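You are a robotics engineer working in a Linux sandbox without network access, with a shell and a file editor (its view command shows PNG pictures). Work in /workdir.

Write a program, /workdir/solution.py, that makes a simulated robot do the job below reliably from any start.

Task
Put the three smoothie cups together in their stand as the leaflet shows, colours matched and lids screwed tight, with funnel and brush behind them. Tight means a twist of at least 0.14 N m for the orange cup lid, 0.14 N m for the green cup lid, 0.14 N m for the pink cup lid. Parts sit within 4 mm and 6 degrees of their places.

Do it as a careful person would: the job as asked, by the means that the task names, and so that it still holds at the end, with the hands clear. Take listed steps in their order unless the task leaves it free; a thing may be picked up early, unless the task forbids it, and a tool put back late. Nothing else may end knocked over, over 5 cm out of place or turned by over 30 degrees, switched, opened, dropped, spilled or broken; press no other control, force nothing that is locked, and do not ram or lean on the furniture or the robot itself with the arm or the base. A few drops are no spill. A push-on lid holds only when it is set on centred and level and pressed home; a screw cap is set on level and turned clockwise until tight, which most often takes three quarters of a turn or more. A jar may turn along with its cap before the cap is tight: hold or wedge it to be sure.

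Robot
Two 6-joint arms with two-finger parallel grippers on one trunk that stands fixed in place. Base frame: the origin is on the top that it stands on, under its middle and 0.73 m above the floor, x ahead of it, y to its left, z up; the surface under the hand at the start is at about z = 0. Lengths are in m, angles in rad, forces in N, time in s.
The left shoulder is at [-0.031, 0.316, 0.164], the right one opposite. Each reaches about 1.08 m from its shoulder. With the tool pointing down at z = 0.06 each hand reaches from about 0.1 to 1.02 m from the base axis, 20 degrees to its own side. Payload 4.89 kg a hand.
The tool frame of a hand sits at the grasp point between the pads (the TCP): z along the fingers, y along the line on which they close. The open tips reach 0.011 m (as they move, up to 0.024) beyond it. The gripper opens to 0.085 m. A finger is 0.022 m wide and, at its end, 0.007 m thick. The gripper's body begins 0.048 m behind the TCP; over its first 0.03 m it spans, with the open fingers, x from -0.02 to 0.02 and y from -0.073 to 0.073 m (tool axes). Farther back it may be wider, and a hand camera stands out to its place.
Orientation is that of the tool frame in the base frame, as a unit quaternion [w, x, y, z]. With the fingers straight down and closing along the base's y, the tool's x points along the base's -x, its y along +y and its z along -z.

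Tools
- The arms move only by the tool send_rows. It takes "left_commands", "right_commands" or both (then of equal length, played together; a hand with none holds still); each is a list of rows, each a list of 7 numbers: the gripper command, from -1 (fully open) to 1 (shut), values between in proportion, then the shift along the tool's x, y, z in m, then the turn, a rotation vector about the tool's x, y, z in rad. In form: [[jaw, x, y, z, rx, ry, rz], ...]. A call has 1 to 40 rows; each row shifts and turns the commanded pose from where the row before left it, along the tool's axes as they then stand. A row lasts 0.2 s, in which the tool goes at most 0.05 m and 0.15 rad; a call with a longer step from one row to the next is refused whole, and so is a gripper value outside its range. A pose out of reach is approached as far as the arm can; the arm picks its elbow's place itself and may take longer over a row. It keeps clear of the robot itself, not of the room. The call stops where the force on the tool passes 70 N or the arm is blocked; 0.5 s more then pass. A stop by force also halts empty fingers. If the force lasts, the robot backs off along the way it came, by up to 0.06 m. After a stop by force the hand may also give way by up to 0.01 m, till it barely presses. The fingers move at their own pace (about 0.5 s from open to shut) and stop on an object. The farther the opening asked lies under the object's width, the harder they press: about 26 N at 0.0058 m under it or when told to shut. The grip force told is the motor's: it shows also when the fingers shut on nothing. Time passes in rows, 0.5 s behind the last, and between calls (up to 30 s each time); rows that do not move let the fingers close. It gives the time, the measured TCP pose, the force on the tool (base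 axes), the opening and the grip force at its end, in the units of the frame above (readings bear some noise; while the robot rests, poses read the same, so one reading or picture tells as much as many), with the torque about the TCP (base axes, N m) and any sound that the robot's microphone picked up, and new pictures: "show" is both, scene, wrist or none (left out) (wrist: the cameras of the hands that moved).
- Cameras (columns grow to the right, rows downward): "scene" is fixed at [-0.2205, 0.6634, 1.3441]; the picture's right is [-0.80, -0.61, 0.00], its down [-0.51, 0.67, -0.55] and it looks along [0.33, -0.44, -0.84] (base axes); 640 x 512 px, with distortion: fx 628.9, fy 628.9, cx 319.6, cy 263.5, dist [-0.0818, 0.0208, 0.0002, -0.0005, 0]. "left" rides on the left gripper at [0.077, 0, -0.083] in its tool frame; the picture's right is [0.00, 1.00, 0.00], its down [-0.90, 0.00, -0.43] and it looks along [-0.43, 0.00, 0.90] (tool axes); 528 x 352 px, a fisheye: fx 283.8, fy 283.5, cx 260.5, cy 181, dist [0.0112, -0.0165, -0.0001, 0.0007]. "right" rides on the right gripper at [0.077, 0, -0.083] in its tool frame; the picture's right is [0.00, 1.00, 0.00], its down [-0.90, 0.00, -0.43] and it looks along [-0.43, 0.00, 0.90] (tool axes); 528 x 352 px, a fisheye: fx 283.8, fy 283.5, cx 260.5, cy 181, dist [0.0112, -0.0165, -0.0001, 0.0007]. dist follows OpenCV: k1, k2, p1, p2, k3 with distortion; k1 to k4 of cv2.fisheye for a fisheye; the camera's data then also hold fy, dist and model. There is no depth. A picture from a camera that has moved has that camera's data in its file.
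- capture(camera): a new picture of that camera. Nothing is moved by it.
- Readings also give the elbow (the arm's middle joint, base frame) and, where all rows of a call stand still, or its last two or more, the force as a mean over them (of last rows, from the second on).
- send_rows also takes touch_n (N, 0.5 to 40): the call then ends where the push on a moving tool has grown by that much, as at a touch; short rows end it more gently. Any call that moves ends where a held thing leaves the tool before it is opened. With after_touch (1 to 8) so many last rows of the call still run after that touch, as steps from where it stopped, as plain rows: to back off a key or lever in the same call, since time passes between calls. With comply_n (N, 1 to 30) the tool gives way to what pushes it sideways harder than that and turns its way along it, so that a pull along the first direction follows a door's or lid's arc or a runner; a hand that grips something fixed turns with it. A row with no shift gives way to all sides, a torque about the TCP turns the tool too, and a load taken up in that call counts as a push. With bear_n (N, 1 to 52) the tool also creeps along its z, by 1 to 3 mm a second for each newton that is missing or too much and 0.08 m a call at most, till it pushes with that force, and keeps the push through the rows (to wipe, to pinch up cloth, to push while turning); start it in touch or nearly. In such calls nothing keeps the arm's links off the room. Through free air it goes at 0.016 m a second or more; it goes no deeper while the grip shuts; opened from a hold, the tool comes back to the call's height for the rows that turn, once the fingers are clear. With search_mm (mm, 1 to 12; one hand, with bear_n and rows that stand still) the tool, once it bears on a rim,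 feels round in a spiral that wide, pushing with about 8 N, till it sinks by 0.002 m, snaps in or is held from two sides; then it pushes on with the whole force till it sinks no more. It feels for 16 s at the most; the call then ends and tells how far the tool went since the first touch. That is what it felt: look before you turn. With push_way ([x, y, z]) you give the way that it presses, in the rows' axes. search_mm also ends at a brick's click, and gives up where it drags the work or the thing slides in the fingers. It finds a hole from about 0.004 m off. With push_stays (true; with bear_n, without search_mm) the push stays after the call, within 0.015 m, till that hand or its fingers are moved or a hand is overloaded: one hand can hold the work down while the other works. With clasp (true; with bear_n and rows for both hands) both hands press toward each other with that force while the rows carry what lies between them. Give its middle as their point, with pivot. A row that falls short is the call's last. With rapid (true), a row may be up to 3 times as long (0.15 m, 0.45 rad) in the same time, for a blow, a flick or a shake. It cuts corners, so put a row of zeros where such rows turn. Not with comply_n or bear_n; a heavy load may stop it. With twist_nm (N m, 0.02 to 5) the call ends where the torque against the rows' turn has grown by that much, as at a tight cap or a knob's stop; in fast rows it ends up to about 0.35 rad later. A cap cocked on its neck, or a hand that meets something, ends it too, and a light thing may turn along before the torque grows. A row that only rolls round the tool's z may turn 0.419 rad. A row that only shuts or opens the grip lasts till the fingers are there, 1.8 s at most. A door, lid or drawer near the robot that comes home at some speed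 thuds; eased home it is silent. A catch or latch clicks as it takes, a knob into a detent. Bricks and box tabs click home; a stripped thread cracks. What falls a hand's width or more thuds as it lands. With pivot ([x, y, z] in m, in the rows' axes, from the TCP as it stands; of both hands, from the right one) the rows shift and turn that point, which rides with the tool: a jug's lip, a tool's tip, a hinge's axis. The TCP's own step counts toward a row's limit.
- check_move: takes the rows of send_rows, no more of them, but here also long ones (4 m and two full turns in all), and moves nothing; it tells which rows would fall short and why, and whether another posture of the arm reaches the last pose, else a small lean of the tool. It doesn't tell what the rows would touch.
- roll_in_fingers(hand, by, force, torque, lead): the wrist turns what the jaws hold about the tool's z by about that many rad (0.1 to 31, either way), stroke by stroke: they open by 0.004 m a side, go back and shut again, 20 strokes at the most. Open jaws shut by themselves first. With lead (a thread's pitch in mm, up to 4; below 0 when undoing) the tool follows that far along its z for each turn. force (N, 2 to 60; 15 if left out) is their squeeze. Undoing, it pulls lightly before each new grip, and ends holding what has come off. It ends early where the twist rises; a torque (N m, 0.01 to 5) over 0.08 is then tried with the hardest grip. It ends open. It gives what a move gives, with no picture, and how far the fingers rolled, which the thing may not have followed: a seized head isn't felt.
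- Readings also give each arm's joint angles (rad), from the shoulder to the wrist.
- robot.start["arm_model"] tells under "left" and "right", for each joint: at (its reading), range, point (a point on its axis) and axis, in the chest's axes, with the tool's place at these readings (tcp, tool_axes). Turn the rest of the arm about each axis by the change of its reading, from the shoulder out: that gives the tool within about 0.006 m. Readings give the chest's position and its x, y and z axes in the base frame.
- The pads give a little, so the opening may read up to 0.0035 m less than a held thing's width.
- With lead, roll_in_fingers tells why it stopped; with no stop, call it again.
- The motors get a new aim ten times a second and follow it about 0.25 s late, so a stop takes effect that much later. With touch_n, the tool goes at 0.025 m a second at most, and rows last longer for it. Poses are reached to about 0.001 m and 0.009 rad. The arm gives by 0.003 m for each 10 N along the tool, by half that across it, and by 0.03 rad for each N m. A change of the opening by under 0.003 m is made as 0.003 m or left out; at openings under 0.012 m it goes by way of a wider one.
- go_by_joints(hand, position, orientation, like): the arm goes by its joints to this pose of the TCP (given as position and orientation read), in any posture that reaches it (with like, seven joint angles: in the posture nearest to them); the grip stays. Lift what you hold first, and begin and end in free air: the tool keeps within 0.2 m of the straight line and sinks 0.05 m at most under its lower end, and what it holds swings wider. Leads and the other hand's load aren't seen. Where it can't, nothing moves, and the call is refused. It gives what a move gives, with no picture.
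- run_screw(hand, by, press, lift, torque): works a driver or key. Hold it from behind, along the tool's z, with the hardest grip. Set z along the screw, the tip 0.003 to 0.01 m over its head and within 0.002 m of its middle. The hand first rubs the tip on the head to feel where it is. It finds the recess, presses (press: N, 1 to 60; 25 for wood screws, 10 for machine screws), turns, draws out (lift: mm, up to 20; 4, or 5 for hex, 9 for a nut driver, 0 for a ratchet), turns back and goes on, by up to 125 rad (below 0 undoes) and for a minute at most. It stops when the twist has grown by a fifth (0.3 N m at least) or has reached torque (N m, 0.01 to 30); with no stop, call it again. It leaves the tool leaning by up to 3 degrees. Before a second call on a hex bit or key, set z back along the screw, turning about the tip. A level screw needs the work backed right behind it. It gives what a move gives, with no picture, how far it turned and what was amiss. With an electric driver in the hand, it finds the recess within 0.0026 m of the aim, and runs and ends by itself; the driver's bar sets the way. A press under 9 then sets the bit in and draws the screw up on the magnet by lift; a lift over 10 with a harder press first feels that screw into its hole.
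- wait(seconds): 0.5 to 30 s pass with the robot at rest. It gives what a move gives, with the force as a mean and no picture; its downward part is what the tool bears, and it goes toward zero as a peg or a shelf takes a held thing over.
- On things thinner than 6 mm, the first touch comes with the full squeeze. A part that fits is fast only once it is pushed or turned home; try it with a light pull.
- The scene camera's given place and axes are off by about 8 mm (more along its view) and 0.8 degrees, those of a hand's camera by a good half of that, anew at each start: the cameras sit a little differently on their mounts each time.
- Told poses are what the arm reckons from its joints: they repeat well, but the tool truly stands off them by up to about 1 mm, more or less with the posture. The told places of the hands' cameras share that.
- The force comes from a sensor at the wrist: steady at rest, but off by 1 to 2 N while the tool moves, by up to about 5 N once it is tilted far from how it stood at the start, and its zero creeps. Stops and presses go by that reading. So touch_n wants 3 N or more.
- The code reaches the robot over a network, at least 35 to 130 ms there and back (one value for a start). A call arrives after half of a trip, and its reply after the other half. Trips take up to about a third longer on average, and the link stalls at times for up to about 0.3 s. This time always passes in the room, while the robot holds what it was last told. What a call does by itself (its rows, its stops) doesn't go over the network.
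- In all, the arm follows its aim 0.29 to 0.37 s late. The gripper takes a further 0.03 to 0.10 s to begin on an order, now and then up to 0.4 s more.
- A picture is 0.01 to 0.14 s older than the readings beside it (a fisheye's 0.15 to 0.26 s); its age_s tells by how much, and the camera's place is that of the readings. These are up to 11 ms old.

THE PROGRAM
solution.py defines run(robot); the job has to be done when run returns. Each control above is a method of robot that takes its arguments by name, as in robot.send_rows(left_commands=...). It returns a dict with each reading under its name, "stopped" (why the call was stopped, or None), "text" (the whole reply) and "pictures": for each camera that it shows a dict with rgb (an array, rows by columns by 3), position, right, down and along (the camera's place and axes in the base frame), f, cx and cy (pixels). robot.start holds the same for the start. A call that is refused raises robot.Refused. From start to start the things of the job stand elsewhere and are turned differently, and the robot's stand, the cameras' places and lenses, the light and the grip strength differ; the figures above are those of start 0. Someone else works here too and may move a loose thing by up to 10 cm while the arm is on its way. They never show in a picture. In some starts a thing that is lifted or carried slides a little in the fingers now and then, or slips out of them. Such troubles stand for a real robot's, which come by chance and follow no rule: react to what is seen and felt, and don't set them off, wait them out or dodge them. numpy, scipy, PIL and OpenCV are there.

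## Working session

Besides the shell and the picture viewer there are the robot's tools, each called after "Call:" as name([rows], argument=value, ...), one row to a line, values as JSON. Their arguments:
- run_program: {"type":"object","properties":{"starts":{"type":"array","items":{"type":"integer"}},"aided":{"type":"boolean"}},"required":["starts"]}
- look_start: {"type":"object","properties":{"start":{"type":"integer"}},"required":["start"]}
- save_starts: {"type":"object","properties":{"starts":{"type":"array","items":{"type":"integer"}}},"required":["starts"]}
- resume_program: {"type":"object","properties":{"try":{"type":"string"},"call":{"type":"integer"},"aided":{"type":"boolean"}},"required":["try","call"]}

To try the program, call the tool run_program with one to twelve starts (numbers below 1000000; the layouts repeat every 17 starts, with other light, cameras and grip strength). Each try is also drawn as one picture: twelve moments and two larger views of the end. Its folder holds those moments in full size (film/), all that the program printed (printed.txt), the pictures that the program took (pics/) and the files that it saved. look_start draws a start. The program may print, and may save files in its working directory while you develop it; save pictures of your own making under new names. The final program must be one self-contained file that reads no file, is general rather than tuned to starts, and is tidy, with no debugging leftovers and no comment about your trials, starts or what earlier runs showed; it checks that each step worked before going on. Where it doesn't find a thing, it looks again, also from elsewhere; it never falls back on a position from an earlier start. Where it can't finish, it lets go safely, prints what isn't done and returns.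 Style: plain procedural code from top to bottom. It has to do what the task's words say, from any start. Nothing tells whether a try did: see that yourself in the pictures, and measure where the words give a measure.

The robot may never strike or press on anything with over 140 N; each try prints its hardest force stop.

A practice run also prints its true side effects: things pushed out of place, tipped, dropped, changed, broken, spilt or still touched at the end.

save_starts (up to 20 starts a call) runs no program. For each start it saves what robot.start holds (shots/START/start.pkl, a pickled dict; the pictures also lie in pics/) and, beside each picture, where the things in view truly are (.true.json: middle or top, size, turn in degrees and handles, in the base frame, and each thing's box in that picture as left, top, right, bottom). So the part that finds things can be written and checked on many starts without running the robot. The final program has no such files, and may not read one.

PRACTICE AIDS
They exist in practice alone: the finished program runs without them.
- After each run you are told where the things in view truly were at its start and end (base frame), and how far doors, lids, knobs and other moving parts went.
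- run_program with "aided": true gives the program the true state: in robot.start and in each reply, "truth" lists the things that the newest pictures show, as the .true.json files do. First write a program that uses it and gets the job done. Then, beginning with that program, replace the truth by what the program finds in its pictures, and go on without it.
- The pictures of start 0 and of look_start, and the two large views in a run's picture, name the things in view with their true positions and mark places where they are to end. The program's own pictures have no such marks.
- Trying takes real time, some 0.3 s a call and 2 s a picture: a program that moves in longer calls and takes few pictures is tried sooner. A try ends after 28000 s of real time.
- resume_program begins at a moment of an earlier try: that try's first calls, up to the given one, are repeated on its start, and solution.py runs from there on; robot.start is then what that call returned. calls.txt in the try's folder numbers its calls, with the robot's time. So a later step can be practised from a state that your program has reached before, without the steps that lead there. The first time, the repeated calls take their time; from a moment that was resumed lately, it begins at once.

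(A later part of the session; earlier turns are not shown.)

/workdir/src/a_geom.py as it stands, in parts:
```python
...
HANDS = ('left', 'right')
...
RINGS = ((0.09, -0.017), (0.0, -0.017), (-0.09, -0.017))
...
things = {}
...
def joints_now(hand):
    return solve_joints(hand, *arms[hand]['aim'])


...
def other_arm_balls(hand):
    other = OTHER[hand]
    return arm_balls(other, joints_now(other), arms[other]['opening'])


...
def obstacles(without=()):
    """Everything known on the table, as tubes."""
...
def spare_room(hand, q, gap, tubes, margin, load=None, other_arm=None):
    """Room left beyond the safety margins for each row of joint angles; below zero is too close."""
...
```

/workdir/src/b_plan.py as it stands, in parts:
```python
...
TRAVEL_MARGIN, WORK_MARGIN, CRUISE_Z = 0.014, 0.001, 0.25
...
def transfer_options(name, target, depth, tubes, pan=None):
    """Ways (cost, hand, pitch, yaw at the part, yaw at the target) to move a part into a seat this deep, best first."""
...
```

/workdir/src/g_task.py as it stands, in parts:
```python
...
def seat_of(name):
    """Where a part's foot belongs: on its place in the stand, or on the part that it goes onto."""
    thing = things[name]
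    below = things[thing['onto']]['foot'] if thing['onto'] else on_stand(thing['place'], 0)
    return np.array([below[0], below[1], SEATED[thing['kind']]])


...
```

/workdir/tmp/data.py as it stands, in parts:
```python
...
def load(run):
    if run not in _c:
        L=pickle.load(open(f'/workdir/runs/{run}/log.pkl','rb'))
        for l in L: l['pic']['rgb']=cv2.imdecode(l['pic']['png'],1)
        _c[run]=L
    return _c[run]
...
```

Call:
run_program(starts=[18,19,20,21,22,23,24,25,26,27,28,29], aided=true)

```text
start 18: the program ran to its end; ended at 666 s after 424 calls; force stops 0; side effects: none; picture: runs/019_start18/film.png
truly, at the start (base frame, m): smoothie cup stand middle [0.289, 0.092, 0.026], turned -91.0 degrees; orange smoothie cup middle [0.371, 0.403, 0.063], turned 16.0 degrees; mixing grid middle [0.255, 0.525, 0.021], turned -90.0 degrees; orange smoothie straw middle [0.193, -0.117, 0.091], turned -92.0 degrees; green smoothie cup middle [0.355, 0.315, 0.063], turned -90.0 degrees; mixing grid middle [0.109, 0.284, 0.016], turned 90.0 degrees; green smoothie straw middle [0.189, -0.257, 0.091], turned -92.0 degrees; pink smoothie cup middle [0.355, 0.515, 0.063], turned -90.0 degrees; mixing grid middle [0.272, 0.406, 0.021], turned -5.0 degrees; pink smoothie straw middle [0.191, -0.187, 0.091], turned -92.0 degrees; filling funnel middle [0.226, 0.323, 0.032], turned 9.0 degrees; straw brush middle [0.186, -0.326, 0.082], turned -92.0 degrees; orange cup lid middle [0.291, -0.33, 0.024], turned -92.0 degrees; green cup lid middle [0.298, -0.12, 0.024], turned -92.0 degrees; pink cup lid middle [0.345, -0.227, 0.024], turned -92.0 degrees; smoothie cup fittings tray middle [0.285, -0.225, 0.025], turned -92.0 degrees
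truly, at the end (base frame, m): smoothie cup stand middle [0.289, 0.093, 0.026], turned -91.0 degrees; orange smoothie cup middle [0.275, 0.184, 0.073], turned -41.0 degrees; orange smoothie straw middle [0.274, 0.185, 0.107], turned -76.0 degrees; green smoothie cup middle [0.273, 0.094, 0.073], turned -160.0 degrees; green smoothie straw middle [0.273, 0.093, 0.107], turned -41.0 degrees; pink smoothie cup middle [0.271, 0.004, 0.073], turned -167.0 degrees; pink smoothie straw middle [0.27, 0.004, 0.107], turned -77.0 degrees; filling funnel middle [0.343, 0.137, 0.042], turned -172.0 degrees; straw brush middle [0.341, 0.046, 0.092], turned -61.0 degrees; orange cup lid middle [0.275, 0.184, 0.137], turned -104.0 degrees; green cup lid middle [0.273, 0.094, 0.137], turned -147.0 degrees; pink cup lid middle [0.271, 0.004, 0.137], turned -149.0 degrees; smoothie cup leaflet middle [0.546, 0.096, 0.133], turned -89.0 degrees; smoothie cup fittings tray middle [0.285, -0.225, 0.025], turned -92.0 degrees; juicing machine fittings tray middle [0.518, -0.218, 0.745], turned 90.0 degrees; strainer basket middle [0.418, -0.143, 0.782], turned 90.0 degrees
All parts are in place and the lids are tight.
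t 666 calls 424 views 96 slid:cup:[-1, 0, 11]

start 19: the program ran to its end; ended at 152 s after 70 calls; force stops 0; side effects: none; picture: runs/019_start19/film.png
truly, at the start (base frame, m): smoothie cup stand middle [0.247, -0.002, 0.026], turned -93.0 degrees; orange smoothie cup middle [0.39, 0.294, 0.063], turned 87.0 degrees; mixing grid middle [0.305, 0.425, 0.021], turned -90.0 degrees; orange smoothie straw middle [0.225, -0.233, 0.091], turned -92.0 degrees; green smoothie cup middle [0.413, 0.196, 0.063], turned -79.0 degrees; mixing grid middle [0.089, 0.254, 0.016], turned 61.0 degrees; green smoothie straw middle [0.221, -0.373, 0.091], turned -92.0 degrees; pink smoothie cup middle [0.405, 0.415, 0.063], turned -90.0 degrees; mixing grid middle [0.305, 0.295, 0.021], turned -90.0 degrees; pink smoothie straw middle [0.223, -0.303, 0.091], turned -92.0 degrees; filling funnel middle [0.25, 0.215, 0.032], turned -90.0 degrees; straw brush middle [0.219, -0.443, 0.082], turned -92.0 degrees; orange cup lid middle [0.338, -0.458, 0.024], turned -150.0 degrees; green cup lid middle [0.33, -0.237, 0.024], turned -92.0 degrees; pink cup lid middle [0.377, -0.343, 0.024], turned -92.0 degrees; smoothie cup leaflet middle [0.584, 0.001, 0.133], turned -90.0 degrees
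truly, at the end (base frame, m): smoothie cup stand middle [0.247, -0.002, 0.026], turned -93.0 degrees; orange smoothie cup middle [0.39, 0.294, 0.063], turned 87.0 degrees; mixing grid middle [0.305, 0.425, 0.021], turned -90.0 degrees; orange smoothie straw middle [0.225, -0.233, 0.091], turned -92.0 degrees; green smoothie cup middle [0.413, 0.196, 0.063], turned -79.0 degrees; mixing grid middle [0.089, 0.254, 0.016], turned 61.0 degrees; green smoothie straw middle [0.221, -0.373, 0.091], turned -92.0 degrees; pink smoothie cup middle [0.405, 0.415, 0.063], turned -90.0 degrees; mixing grid middle [0.305, 0.295, 0.021], turned -90.0 degrees; pink smoothie straw middle [0.223, -0.303, 0.091], turned -92.0 degrees; filling funnel middle [0.25, 0.215, 0.032], turned -90.0 degrees; straw brush middle [0.219, -0.443, 0.082], turned -92.0 degrees; orange cup lid middle [0.338, -0.458, 0.024], turned -150.0 degrees; green cup lid middle [0.33, -0.237, 0.024], turned -92.0 degrees; pink cup lid middle [0.377, -0.343, 0.024], turned -92.0 degrees; smoothie cup fittings tray middle [0.317, -0.341, 0.025], turned -92.0 degrees
Not done: orange lid not in place, green lid not in place, pink lid not in place, orange straw not in place, green straw not in place, pink straw not in place, orange cup not in place, green cup not in place, pink cup not in place, brush not in place, funnel not in place, first grid not in place, second grid not in place, third grid not in place, orange lid not tight, green lid not tight, pink lid not tight
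t 152 calls 70 views 23

start 20: the program ran to its end; ended at 698 s after 419 calls; force stops 0; side effects: none; picture: runs/019_start20/film.png
truly, at the start (base frame, m): smoothie cup stand middle [0.28, 0.0, 0.026], turned -90.0 degrees; orange smoothie cup middle [0.405, 0.315, 0.063], turned -90.0 degrees; mixing grid middle [0.317, 0.401, 0.021], turned -169.0 degrees; orange smoothie straw middle [0.204, -0.241, 0.091], turned -82.0 degrees; green smoothie cup middle [0.405, 0.215, 0.063], turned -90.0 degrees; mixing grid middle [0.094, 0.25, 0.016], turned 46.0 degrees; green smoothie straw middle [0.222, -0.38, 0.091], turned -82.0 degrees; pink smoothie cup middle [0.405, 0.415, 0.063], turned -90.0 degrees; mixing grid middle [0.305, 0.295, 0.021], turned -90.0 degrees; pink smoothie straw middle [0.213, -0.31, 0.091], turned -82.0 degrees; filling funnel middle [0.263, 0.198, 0.032], turned 2.0 degrees; straw brush middle [0.231, -0.449, 0.082], turned -82.0 degrees; orange cup lid middle [0.335, -0.435, 0.024], turned -82.0 degrees; green cup lid middle [0.308, -0.227, 0.024], turned -82.0 degrees; pink cup lid middle [0.371, -0.324, 0.024], turned -82.0 degrees; smoothie cup leaflet middle [0.609, 0.033, 0.133], turned -88.0 degrees
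truly, at the end (base frame, m): smoothie cup stand middle [0.28, 0.0, 0.026], turned -90.0 degrees; orange smoothie cup middle [0.264, 0.091, 0.073], turned -133.0 degrees; orange smoothie straw middle [0.264, 0.09, 0.107], turned -38.0 degrees; green smoothie cup middle [0.264, 0.001, 0.073], turned -101.0 degrees; green smoothie straw middle [0.264, 0.001, 0.107], turned -53.0 degrees; pink smoothie cup middle [0.264, -0.089, 0.073], turned -147.0 degrees; pink smoothie straw middle [0.263, -0.089, 0.107], turned 173.0 degrees; filling funnel middle [0.332, 0.045, 0.042], turned 1.0 degrees; straw brush middle [0.333, -0.045, 0.092], turned -68.0 degrees; orange cup lid middle [0.264, 0.091, 0.137], turned -171.0 degrees; green cup lid middle [0.264, 0.001, 0.137], turned -155.0 degrees; pink cup lid middle [0.264, -0.089, 0.137], turned -123.0 degrees; smoothie cup fittings tray middle [0.312, -0.332, 0.025], turned -82.0 degrees; smoothie cup leaflet middle [0.609, 0.033, 0.133], turned -88.0 degrees; smoothie cup parts tray middle [0.33, 0.315, 0.005], turned -90.0 degrees
All parts are in place and the lids are tight.
t 698 calls 419 views 96 miss#60:4 | slid:cup:[1, 0, -2] | refit_seated@view_seat second grid | slid:grid:[2, 0, -2]

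start 21: the program ran to its end; ended at 713 s after 447 calls; force stops 0; side effects: none; picture: runs/019_start21/film.png
truly, at the start (base frame, m): smoothie cup stand middle [0.259, 0.213, 0.026], turned -97.0 degrees; orange smoothie cup middle [0.403, 0.544, 0.063], turned -89.0 degrees; mixing grid middle [0.3, 0.652, 0.021], turned -89.0 degrees; orange smoothie straw middle [0.218, -0.012, 0.091], turned -90.0 degrees; green smoothie cup middle [0.405, 0.444, 0.063], turned -89.0 degrees; mixing grid middle [0.222, 0.526, 0.021], turned -33.0 degrees; green smoothie straw middle [0.218, -0.152, 0.091], turned -90.0 degrees; pink smoothie cup middle [0.4, 0.644, 0.063], turned -89.0 degrees; mixing grid middle [0.303, 0.522, 0.021], turned -89.0 degrees; pink smoothie straw middle [0.218, -0.082, 0.091], turned -90.0 degrees; filling funnel middle [0.288, 0.435, 0.032], turned -3.0 degrees; straw brush middle [0.218, -0.222, 0.082], turned -90.0 degrees; orange cup lid middle [0.323, -0.222, 0.024], turned -90.0 degrees; green cup lid middle [0.323, -0.012, 0.024], turned -90.0 degrees; pink cup lid middle [0.373, -0.117, 0.024], turned -90.0 degrees; smoothie cup leaflet middle [0.596, 0.219, 0.133], turned -87.0 degrees
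truly, at the end (base frame, m): smoothie cup stand middle [0.259, 0.214, 0.026], turned -97.0 degrees; orange smoothie cup middle [0.253, 0.306, 0.073], turned -81.0 degrees; orange smoothie straw middle [0.253, 0.307, 0.107], turned -75.0 degrees; green smoothie cup middle [0.243, 0.216, 0.073], turned -175.0 degrees; green smoothie straw middle [0.243, 0.216, 0.107], turned -60.0 degrees; pink smoothie cup middle [0.233, 0.127, 0.073], turned -175.0 degrees; pink smoothie straw middle [0.234, 0.127, 0.107], turned -75.0 degrees; filling funnel middle [0.317, 0.253, 0.042], turned -17.0 degrees; straw brush middle [0.306, 0.163, 0.092], turned -30.0 degrees; orange cup lid middle [0.253, 0.306, 0.137], turned -131.0 degrees; green cup lid middle [0.243, 0.216, 0.137], turned -148.0 degrees; pink cup lid middle [0.233, 0.127, 0.137], turned -148.0 degrees; smoothie cup fittings tray middle [0.313, -0.117, 0.025], turned -90.0 degrees; smoothie cup leaflet middle [0.596, 0.219, 0.133], turned -87.0 degrees
All parts are in place and the lids are tight.
t 712 calls 447 views 103 again:green lid:True | take@move_part green lid | refit_stand@view_seat pink lid

start 22: the program ran to its end; ended at 741 s after 440 calls; force stops 0; side effects: none; picture: runs/019_start22/film.png
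truly, at the start (base frame, m): smoothie cup stand middle [0.257, 0.092, 0.026], turned -84.0 degrees; orange smoothie cup middle [0.355, 0.415, 0.063], turned -90.0 degrees; mixing grid middle [0.255, 0.525, 0.021], turned -90.0 degrees; orange smoothie straw middle [0.192, -0.142, 0.091], turned -92.0 degrees; green smoothie cup middle [0.336, 0.332, 0.063], turned -176.0 degrees; mixing grid middle [0.098, 0.258, 0.016], turned -168.0 degrees; green smoothie straw middle [0.187, -0.282, 0.091], turned -92.0 degrees; pink smoothie cup middle [0.355, 0.515, 0.063], turned -90.0 degrees; mixing grid middle [0.255, 0.395, 0.021], turned -90.0 degrees; pink smoothie straw middle [0.189, -0.212, 0.091], turned -92.0 degrees; filling funnel middle [0.2, 0.315, 0.032], turned -90.0 degrees; straw brush middle [0.184, -0.352, 0.082], turned -92.0 degrees; orange cup lid middle [0.285, -0.341, 0.024], turned 4.0 degrees; green cup lid middle [0.297, -0.146, 0.024], turned -92.0 degrees; pink cup lid middle [0.343, -0.253, 0.024], turned -92.0 degrees; smoothie cup leaflet middle [0.545, 0.025, 0.133], turned -91.0 degrees
truly, at the end (base frame, m): smoothie cup stand middle [0.257, 0.092, 0.026], turned -84.0 degrees; orange smoothie cup middle [0.231, 0.18, 0.073], turned -165.0 degrees; orange smoothie straw middle [0.231, 0.181, 0.107], turned -77.0 degrees; green smoothie cup middle [0.242, 0.091, 0.073], turned 94.0 degrees; green smoothie straw middle [0.242, 0.09, 0.107], turned -32.0 degrees; pink smoothie cup middle [0.251, 0.001, 0.073], turned -161.0 degrees; pink smoothie straw middle [0.25, 0.002, 0.107], turned -77.0 degrees; filling funnel middle [0.305, 0.143, 0.042], turned 119.0 degrees; straw brush middle [0.315, 0.053, 0.092], turned -62.0 degrees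; orange cup lid middle [0.231, 0.18, 0.137], turned -22.0 degrees; green cup lid middle [0.242, 0.091, 0.137], turned -152.0 degrees; pink cup lid middle [0.251, 0.001, 0.137], turned -133.0 degrees; smoothie cup leaflet middle [0.545, 0.025, 0.133], turned -91.0 degrees; smoothie cup fittings tray middle [0.283, -0.25, 0.025], turned -92.0 degrees; juicing machine fittings tray middle [0.518, -0.218, 0.745], turned 90.0 degrees; strainer basket middle [0.418, -0.143, 0.782], turned 90.0 degrees
All parts are in place and the lids are tight.
t 741 calls 440 views 100 slid:cup:[0, 0, -3] | again:first grid:True | take@move_part first grid | slid:grid:[0, 0, -5]

start 23: the program ran to its end; ended at 709 s after 442 calls; force stops 0; side effects: none; picture: runs/019_start23/film.png
truly, at the start (base frame, m): smoothie cup stand middle [0.336, 0.195, 0.026], turned -92.0 degrees; orange smoothie cup middle [0.412, 0.515, 0.063], turned -92.0 degrees; mixing grid middle [0.315, 0.628, 0.021], turned -92.0 degrees; orange smoothie straw middle [0.209, -0.048, 0.091], turned -89.0 degrees; green smoothie cup middle [0.409, 0.415, 0.063], turned -92.0 degrees; mixing grid middle [0.249, 0.565, 0.021], turned -92.0 degrees; green smoothie straw middle [0.212, -0.188, 0.091], turned -89.0 degrees; pink smoothie cup middle [0.415, 0.615, 0.063], turned -92.0 degrees; mixing grid middle [0.312, 0.498, 0.021], turned -92.0 degrees; pink smoothie straw middle [0.211, -0.118, 0.091], turned -89.0 degrees; filling funnel middle [0.254, 0.42, 0.032], turned -92.0 degrees; straw brush middle [0.214, -0.258, 0.082], turned -89.0 degrees; orange cup lid middle [0.319, -0.256, 0.024], turned -89.0 degrees; green cup lid middle [0.314, -0.046, 0.024], turned -89.0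 degrees; pink cup lid middle [0.367, -0.15, 0.024], turned -89.0 degrees; feed hopper middle [0.465, 0.608, 0.767], turned 90.0 degrees
truly, at the end (base frame, m): smoothie cup stand middle [0.336, 0.195, 0.026], turned -92.0 degrees; orange smoothie cup middle [0.323, 0.287, 0.073], turned -163.0 degrees; orange smoothie straw middle [0.323, 0.288, 0.107], turned -74.0 degrees; green smoothie cup middle [0.32, 0.197, 0.073], turned -163.0 degrees; green smoothie straw middle [0.32, 0.198, 0.107], turned -59.0 degrees; pink smoothie cup middle [0.317, 0.107, 0.073], turned -163.0 degrees; pink smoothie straw middle [0.318, 0.108, 0.107], turned -89.0 degrees; filling funnel middle [0.391, 0.24, 0.042], turned -122.0 degrees; straw brush middle [0.388, 0.149, 0.092], turned -43.0 degrees; orange cup lid middle [0.323, 0.287, 0.137], turned -116.0 degrees; green cup lid middle [0.32, 0.197, 0.137], turned -159.0 degrees; pink cup lid middle [0.317, 0.107, 0.137], turned -145.0 degrees; smoothie cup leaflet middle [0.597, 0.181, 0.133], turned -90.0 degrees; smoothie cup fittings tray middle [0.307, -0.151, 0.025], turned -89.0 degrees; smoothie cup parts tray middle [0.337, 0.517, 0.005], turned -92.0 degrees; juicing machine fittings tray middle [0.568, -0.118, 0.745], turned 90.0 degrees
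All parts are in place and the lids are tight.
t 709 calls 442 views 100 again:funnel:True | take@move_part funnel | refit_stand@sight_lid orange lid | refit_stand@view_seat pink lid

start 24: the program ran to its end; ended at 739 s after 440 calls; force stops 0; side effects: none; picture: runs/019_start24/film.png
truly, at the start (base frame, m): smoothie cup stand middle [0.294, 0.186, 0.026], turned -97.0 degrees; orange smoothie cup middle [0.405, 0.515, 0.063], turned -90.0 degrees; mixing grid middle [0.305, 0.625, 0.021], turned -90.0 degrees; orange smoothie straw middle [0.242, -0.036, 0.091], turned -100.0 degrees; green smoothie cup middle [0.405, 0.415, 0.063], turned -90.0 degrees; mixing grid middle [0.148, 0.505, 0.016], turned 82.0 degrees; green smoothie straw middle [0.218, -0.174, 0.091], turned -100.0 degrees; pink smoothie cup middle [0.405, 0.615, 0.063], turned -90.0 degrees; mixing grid middle [0.305, 0.495, 0.021], turned -90.0 degrees; pink smoothie straw middle [0.23, -0.105, 0.091], turned -100.0 degrees; filling funnel middle [0.25, 0.415, 0.032], turned -90.0 degrees; straw brush middle [0.207, -0.243, 0.082], turned -100.0 degrees; orange cup lid middle [0.31, -0.261, 0.024], turned -100.0 degrees; green cup lid middle [0.346, -0.054, 0.024], turned -100.0 degrees; pink cup lid middle [0.377, -0.166, 0.024], turned -100.0 degrees; feed hopper middle [0.465, 0.608, 0.767], turned 90.0 degrees
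truly, at the end (base frame, m): smoothie cup stand middle [0.294, 0.186, 0.026], turned -97.0 degrees; orange smoothie cup middle [0.289, 0.279, 0.073], turned -72.0 degrees; orange smoothie straw middle [0.289, 0.279, 0.107], turned -85.0 degrees; green smoothie cup middle [0.278, 0.189, 0.073], turned -176.0 degrees; green smoothie straw middle [0.278, 0.188, 0.107], turned -70.0 degrees; pink smoothie cup middle [0.267, 0.101, 0.073], turned -165.0 degrees; pink smoothie straw middle [0.266, 0.101, 0.107], turned -85.0 degrees; filling funnel middle [0.352, 0.225, 0.042], turned -93.0 degrees; straw brush middle [0.341, 0.135, 0.092], turned -39.0 degrees; orange cup lid middle [0.289, 0.279, 0.137], turned -128.0 degrees; green cup lid middle [0.278, 0.189, 0.137], turned -157.0 degrees; pink cup lid middle [0.267, 0.101, 0.137], turned -144.0 degrees; smoothie cup fittings tray middle [0.318, -0.156, 0.025], turned -100.0 degrees; smoothie cup leaflet middle [0.608, 0.213, 0.133], turned -91.0 degrees; juicing machine fittings tray middle [0.568, -0.118, 0.745], turned 90.0 degrees; strainer basket middle [0.468, -0.043, 0.782], turned 90.0 degrees
All parts are in place and the lids are tight.
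t 739 calls 440 views 100 slid:grid:[1, 0, -2] | refit_stand@view_seat pink lid

start 25: the program ran to its end; ended at 751 s after 441 calls; force stops 0; side effects: none; picture: runs/019_start25/film.png
truly, at the start (base frame, m): smoothie cup stand middle [0.316, 0.088, 0.026], turned -101.0 degrees; orange smoothie cup middle [0.404, 0.42, 0.063], turned -89.0 degrees; mixing grid middle [0.303, 0.529, 0.021], turned -89.0 degrees; orange smoothie straw middle [0.227, -0.138, 0.091], turned -94.0 degrees; green smoothie cup middle [0.405, 0.32, 0.063], turned -89.0 degrees; mixing grid middle [0.161, 0.302, 0.016], turned -72.0 degrees; green smoothie straw middle [0.218, -0.278, 0.091], turned -94.0 degrees; pink smoothie cup middle [0.403, 0.52, 0.063], turned -89.0 degrees; mixing grid middle [0.319, 0.42, 0.021], turned 168.0 degrees; pink smoothie straw middle [0.222, -0.208, 0.091], turned -94.0 degrees; filling funnel middle [0.25, 0.318, 0.032], turned -89.0 degrees; straw brush middle [0.214, -0.347, 0.082], turned -94.0 degrees; orange cup lid middle [0.318, -0.354, 0.024], turned -94.0 degrees; green cup lid middle [0.332, -0.144, 0.024], turned -94.0 degrees; pink cup lid middle [0.375, -0.252, 0.024], turned -94.0 degrees; smoothie cup fittings tray middle [0.315, -0.249, 0.025], turned -94.0 degrees
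truly, at the end (base frame, m): smoothie cup stand middle [0.316, 0.088, 0.026], turned -101.0 degrees; orange smoothie cup middle [0.318, 0.18, 0.073], turned -176.0 degrees; orange smoothie straw middle [0.317, 0.181, 0.107], turned -63.0 degrees; green smoothie cup middle [0.3, 0.092, 0.073], turned 179.0 degrees; green smoothie straw middle [0.3, 0.092, 0.107], turned -49.0 degrees; pink smoothie cup middle [0.283, 0.004, 0.073], turned -176.0 degrees; pink smoothie straw middle [0.282, 0.005, 0.107], turned -79.0 degrees; filling funnel middle [0.377, 0.122, 0.042], turned -74.0 degrees; straw brush middle [0.359, 0.033, 0.092], turned -49.0 degrees; orange cup lid middle [0.318, 0.18, 0.137], turned -105.0 degrees; green cup lid middle [0.3, 0.092, 0.137], turned -169.0 degrees; pink cup lid middle [0.283, 0.004, 0.137], turned -133.0 degrees; smoothie cup leaflet middle [0.607, 0.104, 0.133], turned -87.0 degrees; smoothie cup fittings tray middle [0.315, -0.249, 0.025], turned -94.0 degrees; juicing machine fittings tray middle [0.568, -0.218, 0.745], turned 90.0 degrees; strainer basket middle [0.468, -0.143, 0.782], turned 90.0 degrees
All parts are in place and the lids are tight.
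t 750 calls 441 views 101 refit_stand@view_seat pink lid

start 26: the program ran to its end; ended at 750 s after 444 calls; force stops 0; side effects: none; picture: runs/019_start26/film.png
truly, at the start (base frame, m): smoothie cup stand middle [0.263, 0.134, 0.026], turned -87.0 degrees; orange smoothie cup middle [0.355, 0.465, 0.063], turned -90.0 degrees; mixing grid middle [0.262, 0.548, 0.021], turned 16.0 degrees; orange smoothie straw middle [0.172, -0.097, 0.091], turned -86.0 degrees; green smoothie cup middle [0.355, 0.365, 0.063], turned -90.0 degrees; mixing grid middle [0.1, 0.541, 0.016], turned -89.0 degrees; green smoothie straw middle [0.181, -0.236, 0.091], turned -86.0 degrees; pink smoothie cup middle [0.355, 0.565, 0.063], turned -90.0 degrees; mixing grid middle [0.255, 0.445, 0.021], turned -90.0 degrees; pink smoothie straw middle [0.177, -0.166, 0.091], turned -86.0 degrees; filling funnel middle [0.223, 0.353, 0.032], turned -172.0 degrees; straw brush middle [0.186, -0.306, 0.082], turned -86.0 degrees; orange cup lid middle [0.291, -0.299, 0.024], turned -86.0 degrees; green cup lid middle [0.284, -0.078, 0.024], turned 87.0 degrees; pink cup lid middle [0.334, -0.191, 0.024], turned -86.0 degrees; smoothie cup fittings tray middle [0.274, -0.195, 0.025], turned -86.0 degrees
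truly, at the end (base frame, m): smoothie cup stand middle [0.263, 0.134, 0.026], turned -87.0 degrees; orange smoothie cup middle [0.241, 0.223, 0.073], turned -165.0 degrees; orange smoothie straw middle [0.241, 0.223, 0.107], turned -73.0 degrees; green smoothie cup middle [0.247, 0.133, 0.073], turned -179.0 degrees; green smoothie straw middle [0.246, 0.133, 0.107], turned -43.0 degrees; pink smoothie cup middle [0.252, 0.042, 0.073], turned -168.0 degrees; pink smoothie straw middle [0.252, 0.042, 0.107], turned -70.0 degrees; filling funnel middle [0.312, 0.181, 0.042], turned 22.0 degrees; straw brush middle [0.319, 0.093, 0.092], turned -60.0 degrees; orange cup lid middle [0.241, 0.223, 0.137], turned -112.0 degrees; green cup lid middle [0.247, 0.133, 0.137], turned 14.0 degrees; pink cup lid middle [0.252, 0.042, 0.137], turned -150.0 degrees; smoothie cup leaflet middle [0.545, 0.156, 0.133], turned -90.0 degrees; smoothie cup fittings tray middle [0.274, -0.195, 0.025], turned -86.0 degrees; juicing machine fittings tray middle [0.518, -0.168, 0.745], turned 90.0 degrees; strainer basket middle [0.418, -0.093, 0.782], turned 90.0 degrees
All parts are in place and the lids are tight.
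t 750 calls 444 views 102 view_seat@put_in_seat third grid | slid:grid:[1, 0, -2] | refit_seated@check_seated pink straw

start 27: the program ran to its end; ended at 225 s after 98 calls; force stops 0; side effects: none; picture: runs/019_start27/film.png
truly, at the start (base frame, m): smoothie cup stand middle [0.335, 0.066, 0.026], turned 3.0 degrees; orange smoothie cup middle [0.411, 0.415, 0.063], turned -91.0 degrees; mixing grid middle [0.313, 0.527, 0.021], turned -91.0 degrees; orange smoothie straw middle [0.22, -0.124, 0.091], turned -95.0 degrees; green smoothie cup middle [0.409, 0.315, 0.063], turned -91.0 degrees; mixing grid middle [0.092, 0.315, 0.016], turned 179.0 degrees; green smoothie straw middle [0.207, -0.264, 0.091], turned -95.0 degrees; pink smoothie cup middle [0.413, 0.515, 0.063], turned -91.0 degrees; mixing grid middle [0.31, 0.397, 0.021], turned -91.0 degrees; pink smoothie straw middle [0.213, -0.194, 0.091], turned -95.0 degrees; filling funnel middle [0.254, 0.318, 0.032], turned -91.0 degrees; straw brush middle [0.2, -0.333, 0.082], turned -95.0 degrees; orange cup lid middle [0.305, -0.343, 0.024], turned -95.0 degrees; green cup lid middle [0.324, -0.134, 0.024], turned -95.0 degrees; pink cup lid middle [0.364, -0.243, 0.024], turned -95.0 degrees; smoothie cup parts tray middle [0.336, 0.417, 0.005], turned -91.0 degrees
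truly, at the end (base frame, m): smoothie cup stand middle [0.335, 0.066, 0.026], turned 3.0 degrees; orange smoothie cup middle [0.411, 0.415, 0.063], turned -91.0 degrees; mixing grid middle [0.313, 0.527, 0.021], turned -91.0 degrees; orange smoothie straw middle [0.22, -0.124, 0.091], turned -95.0 degrees; green smoothie cup middle [0.409, 0.315, 0.063], turned -91.0 degrees; mixing grid middle [0.092, 0.315, 0.016], turned 179.0 degrees; green smoothie straw middle [0.207, -0.264, 0.091], turned -95.0 degrees; pink smoothie cup middle [0.413, 0.515, 0.063], turned -91.0 degrees; mixing grid middle [0.31, 0.397, 0.021], turned -91.0 degrees; pink smoothie straw middle [0.213, -0.194, 0.091], turned -95.0 degrees; filling funnel middle [0.287, 0.117, 0.042], turned -74.0 degrees; straw brush middle [0.378, 0.12, 0.092], turned -51.0 degrees; orange cup lid middle [0.305, -0.343, 0.024], turned -95.0 degrees; green cup lid middle [0.324, -0.134, 0.024], turned -95.0 degrees; pink cup lid middle [0.364, -0.243, 0.024], turned -95.0 degrees; smoothie cup leaflet middle [0.593, 0.18, 0.133], turned -90.0 degrees
Not done: orange lid not in place, green lid not in place, pink lid not in place, orange straw not in place, green straw not in place, pink straw not in place, orange cup not in place, green cup not in place, pink cup not in place, first grid not in place, second grid not in place, third grid not in place, orange lid not tight, green lid not tight, pink lid not tight
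t 225 calls 98 views 28 move_part@ | travel@look_at | travel@look_at | travel@look_at | travel@look_at | travel@look_at | travel@look_at | travel@look_at | travel@look_at | travel@look_at | travel@look_at

start 28: the program ran to its end; ended at 778 s after 450 calls; force stops 0; side effects: none; picture: runs/019_start28/film.png
truly, at the start (base frame, m): smoothie cup stand middle [0.302, 0.204, 0.026], turned -91.0 degrees; orange smoothie cup middle [0.405, 0.515, 0.063], turned -90.0 degrees; mixing grid middle [0.305, 0.625, 0.021], turned -90.0 degrees; orange smoothie straw middle [0.221, -0.015, 0.091], turned -94.0 degrees; green smoothie cup middle [0.421, 0.416, 0.063], turned -3.0 degrees; mixing grid middle [0.145, 0.584, 0.016], turned -8.0 degrees; green smoothie straw middle [0.211, -0.154, 0.091], turned -94.0 degrees; pink smoothie cup middle [0.392, 0.621, 0.063], turned 94.0 degrees; mixing grid middle [0.305, 0.495, 0.021], turned -90.0 degrees; pink smoothie straw middle [0.216, -0.084, 0.091], turned -94.0 degrees; filling funnel middle [0.289, 0.402, 0.032], turned 165.0 degrees; straw brush middle [0.206, -0.224, 0.082], turned -94.0 degrees; orange cup lid middle [0.311, -0.231, 0.024], turned -94.0 degrees; green cup lid middle [0.326, -0.022, 0.024], turned -94.0 degrees; pink cup lid middle [0.385, -0.134, 0.024], turned -138.0 degrees; smoothie cup fittings tray middle [0.308, -0.126, 0.025], turned -94.0 degrees
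truly, at the end (base frame, m): smoothie cup stand middle [0.302, 0.204, 0.026], turned -91.0 degrees; orange smoothie cup middle [0.288, 0.294, 0.073], turned -86.0 degrees; orange smoothie straw middle [0.287, 0.295, 0.107], turned -79.0 degrees; green smoothie cup middle [0.286, 0.206, 0.073], turned -91.0 degrees; green smoothie straw middle [0.286, 0.206, 0.107], turned -66.0 degrees; pink smoothie cup middle [0.284, 0.116, 0.073], turned 22.0 degrees; pink smoothie straw middle [0.285, 0.115, 0.107], turned -77.0 degrees; filling funnel middle [0.355, 0.248, 0.042], turned 90.0 degrees; straw brush middle [0.354, 0.157, 0.092], turned -34.0 degrees; orange cup lid middle [0.288, 0.294, 0.137], turned -135.0 degrees; green cup lid middle [0.286, 0.206, 0.137], turned -165.0 degrees; pink cup lid middle [0.284, 0.116, 0.137], turned 166.0 degrees; smoothie cup fittings tray middle [0.308, -0.126, 0.025], turned -94.0 degrees; smoothie cup leaflet middle [0.606, 0.205, 0.133], turned -90.0 degrees; smoothie cup parts tray middle [0.33, 0.515, 0.005], turned -90.0 degrees; juicing machine fittings tray middle [0.568, -0.118, 0.745], turned 90.0 degrees
All parts are in place and the lids are tight.
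t 778 calls 450 views 103 refit_stand@view_seat pink lid | refit_stand@view_seat pink lid | refit_seated@check_seated orange straw | refit_seated@check_seated green straw

start 29: the program ran to its end; ended at 761 s after 452 calls; force stops 0; side effects: none; picture: runs/019_start29/film.png
truly, at the start (base frame, m): smoothie cup stand middle [0.271, 0.178, 0.026], turned -98.0 degrees; orange smoothie cup middle [0.408, 0.525, 0.063], turned -91.0 degrees; mixing grid middle [0.31, 0.636, 0.021], turned -91.0 degrees; orange smoothie straw middle [0.218, -0.057, 0.091], turned -88.0 degrees; green smoothie cup middle [0.407, 0.425, 0.063], turned -91.0 degrees; mixing grid middle [0.244, 0.572, 0.021], turned -91.0 degrees; green smoothie straw middle [0.223, -0.197, 0.091], turned -88.0 degrees; pink smoothie cup middle [0.407, 0.637, 0.063], turned 16.0 degrees; mixing grid middle [0.325, 0.505, 0.021], turned 7.0 degrees; pink smoothie straw middle [0.221, -0.127, 0.091], turned -88.0 degrees; filling funnel middle [0.252, 0.427, 0.032], turned -91.0 degrees; straw brush middle [0.226, -0.267, 0.082], turned -88.0 degrees; orange cup lid middle [0.331, -0.263, 0.024], turned -88.0 degrees; green cup lid middle [0.339, -0.038, 0.024], turned 101.0 degrees; pink cup lid middle [0.377, -0.156, 0.024], turned -88.0 degrees; smoothie cup parts tray middle [0.333, 0.526, 0.005], turned -91.0 degrees
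truly, at the end (base frame, m): smoothie cup stand middle [0.27, 0.177, 0.026], turned -98.0 degrees; orange smoothie cup middle [0.267, 0.27, 0.073], turned -103.0 degrees; orange smoothie straw middle [0.267, 0.269, 0.107], turned -73.0 degrees; green smoothie cup middle [0.254, 0.181, 0.073], turned 179.0 degrees; green smoothie straw middle [0.254, 0.18, 0.107], turned -57.0 degrees; pink smoothie cup middle [0.241, 0.092, 0.073], turned -58.0 degrees; pink smoothie straw middle [0.241, 0.092, 0.107], turned -75.0 degrees; filling funnel middle [0.328, 0.214, 0.042], turned -93.0 degrees; straw brush middle [0.316, 0.125, 0.092], turned -32.0 degrees; orange cup lid middle [0.267, 0.27, 0.137], turned -112.0 degrees; green cup lid middle [0.254, 0.181, 0.137], turned 3.0 degrees; pink cup lid middle [0.241, 0.092, 0.137], turned -131.0 degrees; smoothie cup fittings tray middle [0.317, -0.158, 0.025], turned -88.0 degrees; smoothie cup leaflet middle [0.599, 0.134, 0.133], turned -89.0 degrees; juicing machine fittings tray middle [0.568, -0.118, 0.745], turned 90.0 degrees; strainer basket middle [0.468, -0.043, 0.782], turned 90.0 degrees
All parts are in place and the lids are tight.
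t 760 calls 452 views 102 rim:brush | STOP#221:stopped in row 5 (right hand): | travel@view_seat orange lid | view_seat@put_in_seat orange lid | put_in_seat@move_part orange lid | again:orange lid:True | refit_stand@view_seat pink lid
```

```bash
cd /workdir; sed -E 's/\(view0,view1[^)]*\)/(views)/' runs/019_start19/trace.txt | grep "find_part\|calibrate\|look_at \[" | cut -c1-150; echo; sed -E 's/\(view0,view1[^)]*\)/(views)/' runs/019_start27/trace.txt | grep -A12 "^move_part pink cup\|^move_part.*cup" | cut -c1-170 | head -30; grep "plan_transfer" runs/019_start27/trace.txt | cut -c1-170
```

```text
  calibrate (views) -> 0.882  3.2s
  look_at [0.2464 -0.0025 0.0300] 0.280 (right) 2.600
  look_at [0.2464 -0.0025 0.0300] 0.280 (right) 0.700
  look_at [0.2464 -0.0025 0.0300] 0.280 (right) -1.200
  look_at [0.2464 -0.0025 0.0300] 0.280 (left) -2.600
  look_at [0.2464 -0.0025 0.0300] 0.280 (left) -0.700
  look_at [0.2464 -0.0025 0.0300] 0.280 (left) 1.200
  calibrate (views) -> 0.902  3.5s
  find_part (views) orange lid [0.2466 -0.0022 0.0000] 1 -> (0.687,[0.3373 -0.4587 0.0050])  1.0s
  find_part (views) green lid [0.2466 -0.0022 0.0000] 1 -> (0.742,[0.3295 -0.2369 0.0050])  1.0s
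  find_part (views) pink lid [0.2466 -0.0022 0.0000] 1 -> (0.772,[0.3762 -0.3451 0.0000])  1.0s
  find_part (views) orange straw [0.2466 -0.0022 0.0000] 1 -> (0.320,[0.2235 -0.2340 0.0050])  1.3s
  find_part (views) green straw [0.2466 -0.0022 0.0000] 1 -> (0.412,[0.2212 -0.3719 0.0050])  1.2s
  find_part (views) pink straw [0.2466 -0.0022 0.0000] 1 -> (0.339,[0.2209 -0.3041 0.0050])  1.5s
  find_part (views) orange cup [0.2466 -0.0022 0.0000] 1 -> (0.269,[0.3890 0.2937 0.0050])  1.5s
  find_part (views) green cup [0.2466 -0.0022 0.0000] 1 -> (0.384,[0.4120 0.1958 0.0050])  1.4s
  find_part (views) pink cup [0.2466 -0.0022 0.0000] 1 -> (0.418,[0.4040 0.4148 0.0050])  1.4s
  find_part (views) brush [0.2466 -0.0022 0.0000] 1 -> (0.411,[0.2184 -0.4428 0.0050])  1.4s
  find_part (views) funnel [0.2466 -0.0022 0.0000] 1 -> (0.444,[0.2493 0.2152 0.0050])  0.7s
  find_part (views) first grid [0.2466 -0.0022 0.0000] 1 -> (0.579,[0.3039 0.4250 0.0050])  1.1s
  find_part (views) second grid [0.2466 -0.0022 0.0000] 1 -> (0.542,[0.3042 0.2950 0.0050])  1.2s
  find_part (views) third grid [0.2466 -0.0022 0.0000] 1 -> (0.343,[0.0879 0.2539 0.0000])  1.1s
    look_at [0.1200 0.2200 0.0200] 0.340
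    find_part (views) orange cup [0.1200 0.2200 0.0200] 0.250 -> (0.015,[0.3709 0.2799 0.0000])  0.9s
    look_at [0.1200 -0.2600 0.0200] 0.340
    find_part (views) orange cup [0.1200 -0.2600 0.0200] 0.250 -> (0.011,[0.3173 -0.4128 0.0050])  1.4s
    look_at [0.1200 0.3800 0.0200] 0.340
    find_part (views) orange cup [0.1200 0.3800 0.0200] 0.250 -> (0.000,[0.3221 0.2464 0.0000])  1.1s
    look_at [0.2600 -0.4200 0.0200] 0.340
    find_part (views) orange cup [0.2600 -0.4200 0.0200] 0.250 -> (0.036,[0.3587 -0.4241 0.0000])  1.4s
    look_at [0.1200 -0.4200 0.0200] 0.340
    find_part (views) orange cup [0.1200 -0.4200 0.0200] 0.250 -> (0.034,[0.3632 -0.4300 0.0000])  1.1s
    look_at [0.2600 0.5400 0.0200] 0.340
    find_part (views) orange cup [0.2600 0.5400 0.0200] 0.250 -> (0.038,[0.3828 0.3231 0.0050])  1.2s
    look_at [0.1200 0.5400 0.0200] 0.340
    find_part (views) orange cup [0.1200 0.5400 0.0200] 0.250 -> (0.000,[0.3618 0.5967 0.0050])  1.3s
    look_at [0.2600 -0.5800 0.0200] 0.340
    find_part (views) orange cup [0.2600 -0.5800 0.0200] 0.250 -> (0.026,[0.3201 -0.4216 0.0050])  1.4s
    look_at [0.1200 -0.5800 0.0200] 0.340
    find_part (views) orange cup [0.1200 -0.5800 0.0200] 0.250 -> (0.023,[0.3202 -0.4203 0.0050])  1.0s
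    look_at [0.1200 0.7000 0.0200] 0.340
    find_part (views) orange cup [0.1200 0.7000 0.0200] 0.250 -> (0.000,[0.3547 0.7407 0.0050])  1.0s
    look_at [0.4000 0.7000 0.0200] 0.340
    find_part (views) orange cup [0.4000 0.7000 0.0200] 0.250 -> (0.000,[0.3307 0.4587 0.0000])  0.7s

move_part pink cup
  plan_transfer pink cup [0.4259 0.0532 0.0150] 0.026 () -> (None,None)  20.4s
move_part  -> None  20.4s
look_at [0.3352 0.0658 0.1200] 0.300
  travel left [0.5816 -0.0766 1.6912 1.4244 1.5083 0.3139]
  travel  -> False  1.2s
  travel left [0.6008 -0.0660 1.6791 1.4136 1.5555 0.0757]
  travel  -> False  1.2s
  travel left [0.5637 -0.0921 1.7103 1.4486 1.4644 0.5547]
  travel  -> False  1.2s
  travel left [0.6202 -0.0609 1.6748 1.4166 1.6035 -0.1620]
  travel  -> False  1.3s
  travel left [0.5482 -0.1113 1.7353 1.4850 1.4264 0.7999]
  plan_transfer funnel [0.2876 0.1166 0.0150] 0.027 () -> ((left,-0.150,5.760,6.021),M)  0.5s
  plan_transfer brush [0.3779 0.1214 0.0150] 0.036 () -> ((right,-0.600,0.000,0.785),M)  0.6s
  plan_transfer pink cup [0.4259 0.0532 0.0150] 0.026 () -> (None,None)  20.4s
```

```bash
cd /workdir && grep -n -B22 -A22 "#221 " runs/019_start29/trace.txt | cut -c1-230
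```

```text
604-move_part orange lid
605-  plan_transfer orange lid [0.2652 0.2676 0.1230] 0.007 () -> ((right,0.000,0.000,1.047),M)  0.8s
606-  #212 t378 l x15  at [0.525, 0.3531, 0.354] err [0.5, -1.6, 1.0] F [1.2, -0.7, -1.3] gap 0.0304  
607-  take orange lid right 0.000 0.000
608-    travel right [0.0839 -0.3248 2.5201 2.1953 1.5708 0.0839]
609-      #213 t380 r x11  at [0.3293, -0.2627, 0.0958] err [-0.9, 0.1, 0.2] F [1.3, 0.9, 1.3] gap 0.0237  
610-    travel  -> True  0.0s
611-    #214 t382 r x2  at [0.3287, -0.2625, 0.0957] err [-1.5, 0.3, 0.1] F [0.3, -0.2, 1.4] gap 0.0651  
612-    VIEW 55
613-    find_part (view55) orange lid [0.3302 -0.2628 0.0050] 0.012 -> (0.724,[0.3300 -0.2623 0.0050])  0.1s
614-    find_part (view55) pink lid [0.3762 -0.1561 0.0050] 0.012 -> (0.522,[0.3761 -0.1559 0.0050])  0.1s
615-    find_part (view55) green straw [0.2225 -0.1968 0.0050] 0.012 -> (0,None)  0.0s
616-    #216 t383 r x1  at [0.3303, -0.262, 0.0957] err [0.3, 0.3, 0.1] F [0.7, 0.2, 0.1] gap 0.0651  
617-    #217 t384 r x4  at [0.3304, -0.2621, 0.0464] err [0.4, 0.2, -0.2] F [0.5, -0.2, -0.1] gap 0.0651  
618-    #218 t386 r x2  at [0.3304, -0.2621, 0.0465] err [0.4, 0.2, -0.1] F [0.3, 0.3, 0.4] gap 0.0439  
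619-    VIEW 56
620-    fit_held (view56) lid ([0.0006 -0.0002 0.0415],[-0.0048 -0.0002 -1.0000]) (0.004,0.004,0,0,0,0) 0 ((0.217,-0.057,0.005,0.000,0.000,1.000,0.045),(0.217,-0.057,0.005,0.000,0.000,1.000,0.003),(0.222,-0.197,0.005,0.000,0.000,1
621-    #220 t388 r x2  at [0.3305, -0.2619, 0.0769] err [0.1, 0.2, 0.4] F [0.7, 0.4, -0.3] gap 0.0439  
622-  take  -> True  0.3s
623-  put_in_seat orange lid right 1.047
624-    view_seat orange lid right 1.047
625-      travel right [0.9918 0.4931 1.1808 1.6788 1.5705 -0.0554]
626:        #221 t389 r x27  at [0.3462, -0.2602, 0.1984] err [19.6, -493.0, -58.1] F [-0.3, 0.0, 0.2] gap 0.0000 stopped in row 5 (right hand): the held thing left the tool; the commanded pose is now the 
627-      travel  -> False  0.0s
628-    view_seat  -> None  0.0s
629-  put_in_seat  -> False  0.0s
630-  #222 t391 r x2  at [0.3461, -0.2604, 0.1982] err [-0.1, -0.2, -0.2] F [-0.6, -0.2, -0.3] gap 0.0651  
631-  #223 t392 r x2  at [0.3462, -0.2604, 0.2473] err [0.0, -0.2, -0.1] F [0.7, 0.8, 0.5] gap 0.0651  
632-  #224 t393 r x2  at [0.3463, -0.2603, 0.2473] err [0.1, -0.1, -0.1] F [0.6, 0.7, 0.3] gap 0.0651  
633-  VIEW 57
634-  find_again orange lid [0.3462 -0.2604 0.2473] (view57)
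635-    find_part (view57) orange lid [0.3462 -0.2604 0.2473] 0.130 -> (0.836,[0.3464 -0.2593 0.0050])  0.1s
636-  find_again  -> True  0.1s
637-  plan_transfer orange lid [0.2652 0.2676 0.1230] 0.007 () -> ((right,0.000,0.000,1.047),M)  0.5s
638-  take orange lid right 0.000 0.000
639-    travel right [0.0910 -0.2694 2.4866 2.2172 1.5708 0.0910]
640-      #226 t395 r x5  at [0.3466, -0.259, 0.0956] err [0.2, 0.3, 0.0] F [0.5, 0.7, 0.8] gap 0.0651  
641-    travel  -> True  0.0s
642-    #227 t396 r x2  at [0.3465, -0.259, 0.0954] err [0.1, 0.3, -0.2] F [0.6, 0.6, 0.4] gap 0.0651  
643-    VIEW 58
644-    find_part (view58) orange lid [0.3464 -0.2593 0.0050] 0.012 -> (0.780,[0.3466 -0.2591 0.0050])  0.1s
645-    find_part (view58) pink lid [0.3761 -0.1559 0.0050] 0.012 -> (0.584,[0.3761 -0.1559 0.0050])  0.1s
646-    find_part (view58) green straw [0.2225 -0.1968 0.0050] 0.012 -> (0,None)  0.0s
647-    #229 t398 r x1  at [0.3474, -0.2594, 0.0955] err [0.8, -0.3, -0.1] F [0.3, 0.6, 0.8] gap 0.0651  
648-    #230 t399 r x4  at [0.3465, -0.2596, 0.0466] err [-0.1, -0.5, 0.0] F [1.7, 0.5, 1.1] gap 0.0651  
```

```bash
cd /workdir && export OMP_NUM_THREADS=1 && cat > tmp/st.py <<'E'
"""restore program state from a log.pkl entry"""
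import glob,pickle,copy,cv2,numpy as np,functools
def program():
    G={}; exec(''.join(open(f).read() for f in sorted(glob.glob('/workdir/src/?_*.py'))),G); return G
@functools.lru_cache(4)
def log(run): return pickle.load(open(glob.glob(f'/workdir/runs/{run}/log.pkl')[0],'rb'))
START=pickle.load(open('/workdir/shots/0/start.pkl','rb'))
def pic(e):
    d=dict(e['pic']); d['rgb']=cv2.imdecode(d.pop('png'),cv2.IMREAD_UNCHANGED); return d
def restore(G,run,n,mounts=None):
    L=log(run); e=L[n]; A=G['arms']
    for i,h in enumerate(('left','right')):
        pose=e['pose'] if e['hand']==h else e['other']
        lens=pic([x for x in L if x['hand']==h][0])
        A[h]=dict(base=np.array(START['chest position'])+START['arm_model'][h]['point'][0],lens=lens,mount=(mounts or e['mounts'])[i],gap=e['opening'] if e['hand']==h else 0.06,opening=e['opening'] if e['hand']==h else 0.06,load=e['load'] if e['hand']==h else None,pose=pose,aim=pose,least_pan=-np.pi)
    G['things'].clear(); G['things'].update(copy.deepcopy(e['things'])); G['scene'].clear(); G['scene'].update(copy.deepcopy(e['scene']))
    return G['make_view'](e['hand'],pic(e))
def truth(run,n,name): return [t for t in log(run)[n]['truth'] if name in t['name']]
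E
cat > tmp/dbg.py <<'E'
import sys; sys.path.insert(0,'/workdir/tmp')
from st import *
G=program(); run='019_start27'; L=log(run)
for i,e in enumerate(L): print(i,e['hand'],e['tag'][-50:],e['pose'][0].round(3)) if i>20 else 0
restore(G,run,len(L)-1 if len(sys.argv)<2 else int(sys.argv[1])); globals().update(G)
print(scene,[(h,joints_now(h).round(2)) for h in HANDS])
name='pink cup'; things[name]['place']=RINGS[2]; tubes=obstacles([name]); target=seat_of(name)
o=transfer_options(name,target,0.026,tubes); print(len(o)); 
for x in o[:10]: print(x)
for h in HANDS: print(h,spare_room(h,joints_now(h)[None],0.06,obstacles(),TRAVEL_MARGIN),spare_room(h,joints_now(h)[None],0.06,obstacles(),TRAVEL_MARGIN,None,other_arm_balls(h)))
E
python tmp/dbg.py; grep -A8 "^move_part pink cup" -B16 runs/019_start27/trace.txt | cut -c1-170 | head -18
```

```text
21 left move_part funnel [0.289 0.116 0.12 ]
22 right move_part brush/take brush [ 0.209 -0.334  0.215]
23 right move_part brush/take brush [ 0.208 -0.334  0.09 ]
24 right move_part brush/put_in_seat brush/view_seat brush [0.434 0.077 0.299]
25 right move_part brush/put_in_seat brush [0.384 0.125 0.156]
26 right move_part brush [0.384 0.126 0.226]
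27 right look_at [0.359 0.09  0.312]
{'floor': 0, 'leaflet': (np.float64(0.48800000000000016), np.float64(0.18200000000000072), 0.225), 'stand': array([0.33522304, 0.06582227, 1.61892871])} [('left', array([ 0.6 , -0.8 ,  2.05,  1.25,  1.57,  0.27])), ('right', array([0.81, 0.49, 0.99, 1.04, 1.56, 0.02]))]
44
(np.float64(0.4026612437323718), 'left', np.float64(0.0), np.float64(0.5235987755982988), np.float64(5.759586531581287))
(np.float64(0.41411206340132695), 'left', np.float64(0.0), np.float64(0.7853981633974483), np.float64(5.497787143782138))
(np.float64(0.42466830599019273), 'left', np.float64(0.0), np.float64(1.0471975511965976), np.float64(6.021385919380436))
(np.float64(0.5521478441815316), 'left', np.float64(-0.15), np.float64(0.5235987755982988), np.float64(5.759586531581287))
(np.float64(0.5531842464481028), 'left', np.float64(0.15), np.float64(0.5235987755982988), np.float64(5.759586531581287))
(np.float64(0.5626672823685812), 'left', np.float64(-0.15), np.float64(0.7853981633974483), np.float64(5.497787143782138))
(np.float64(0.5654511534858533), 'left', np.float64(0.15), np.float64(0.7853981633974483), np.float64(5.497787143782138))
(np.float64(0.572107874747827), 'left', np.float64(-0.15), np.float64(1.0471975511965976), np.float64(6.021385919380436))
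(np.float64(0.57710177623855), 'left', np.float64(0.15), np.float64(1.0471975511965976), np.float64(6.021385919380436))
(np.float64(0.7016484822490668), 'left', np.float64(-0.3), np.float64(0.5235987755982988), np.float64(5.759586531581287))
left [0.08455378] [0.08455378]
right [0.07607596] [0.07607596]
    lower right [0.3777 0.1209 0.0150] 0.036 0.785
      #89 t182 r x1  at [0.383, 0.1258, 0.1444] err [-0.3, 0.1, 0.2] F [-1.5, 0.4, -0.6] gap 0.0120  
      #90 t185 r x10 touch_n at [0.3831, 0.1258, 0.1002] err [-0.2, 0.1, 6.0] F [-1.4, 0.6, 0.7] gap 0.0120 stopped in row 10 (right hand): the force on the tool changed 
    lower  -> True  0.0s
  put_in_seat  -> True  0.9s
  #91 t187 r x2  at [0.3831, 0.1258, 0.1002] err [0.0, 0.0, 0.0] F [-1.3, 0.7, -0.4] gap 0.0237  
  #92 t189 r x6  at [0.3837, 0.1263, 0.226] err [0.6, 0.5, -0.2] F [-1.4, 0.2, -0.9] gap 0.0237  
  #93 t190 r x2  at [0.3837, 0.1264, 0.2259] err [0.6, 0.6, -0.3] F [-1.3, 0.3, -0.8] gap 0.0237  
  VIEW 26
  check_seated brush (view26)
      fit stand share 0.91 moved [-0.1  0.   0. ]
    refit_stand (view26) -> True  0.2s
      fit brush share 0.86 moved [ 1.2 -2.1  0. ]
    refit_seated (view26) brush -> True  0.0s
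  check_seated  -> True  0.2s
move_part  -> right  2.4s
move_part pink cup
  plan_transfer pink cup [0.4259 0.0532 0.0150] 0.026 () -> (None,None)  20.4s
```

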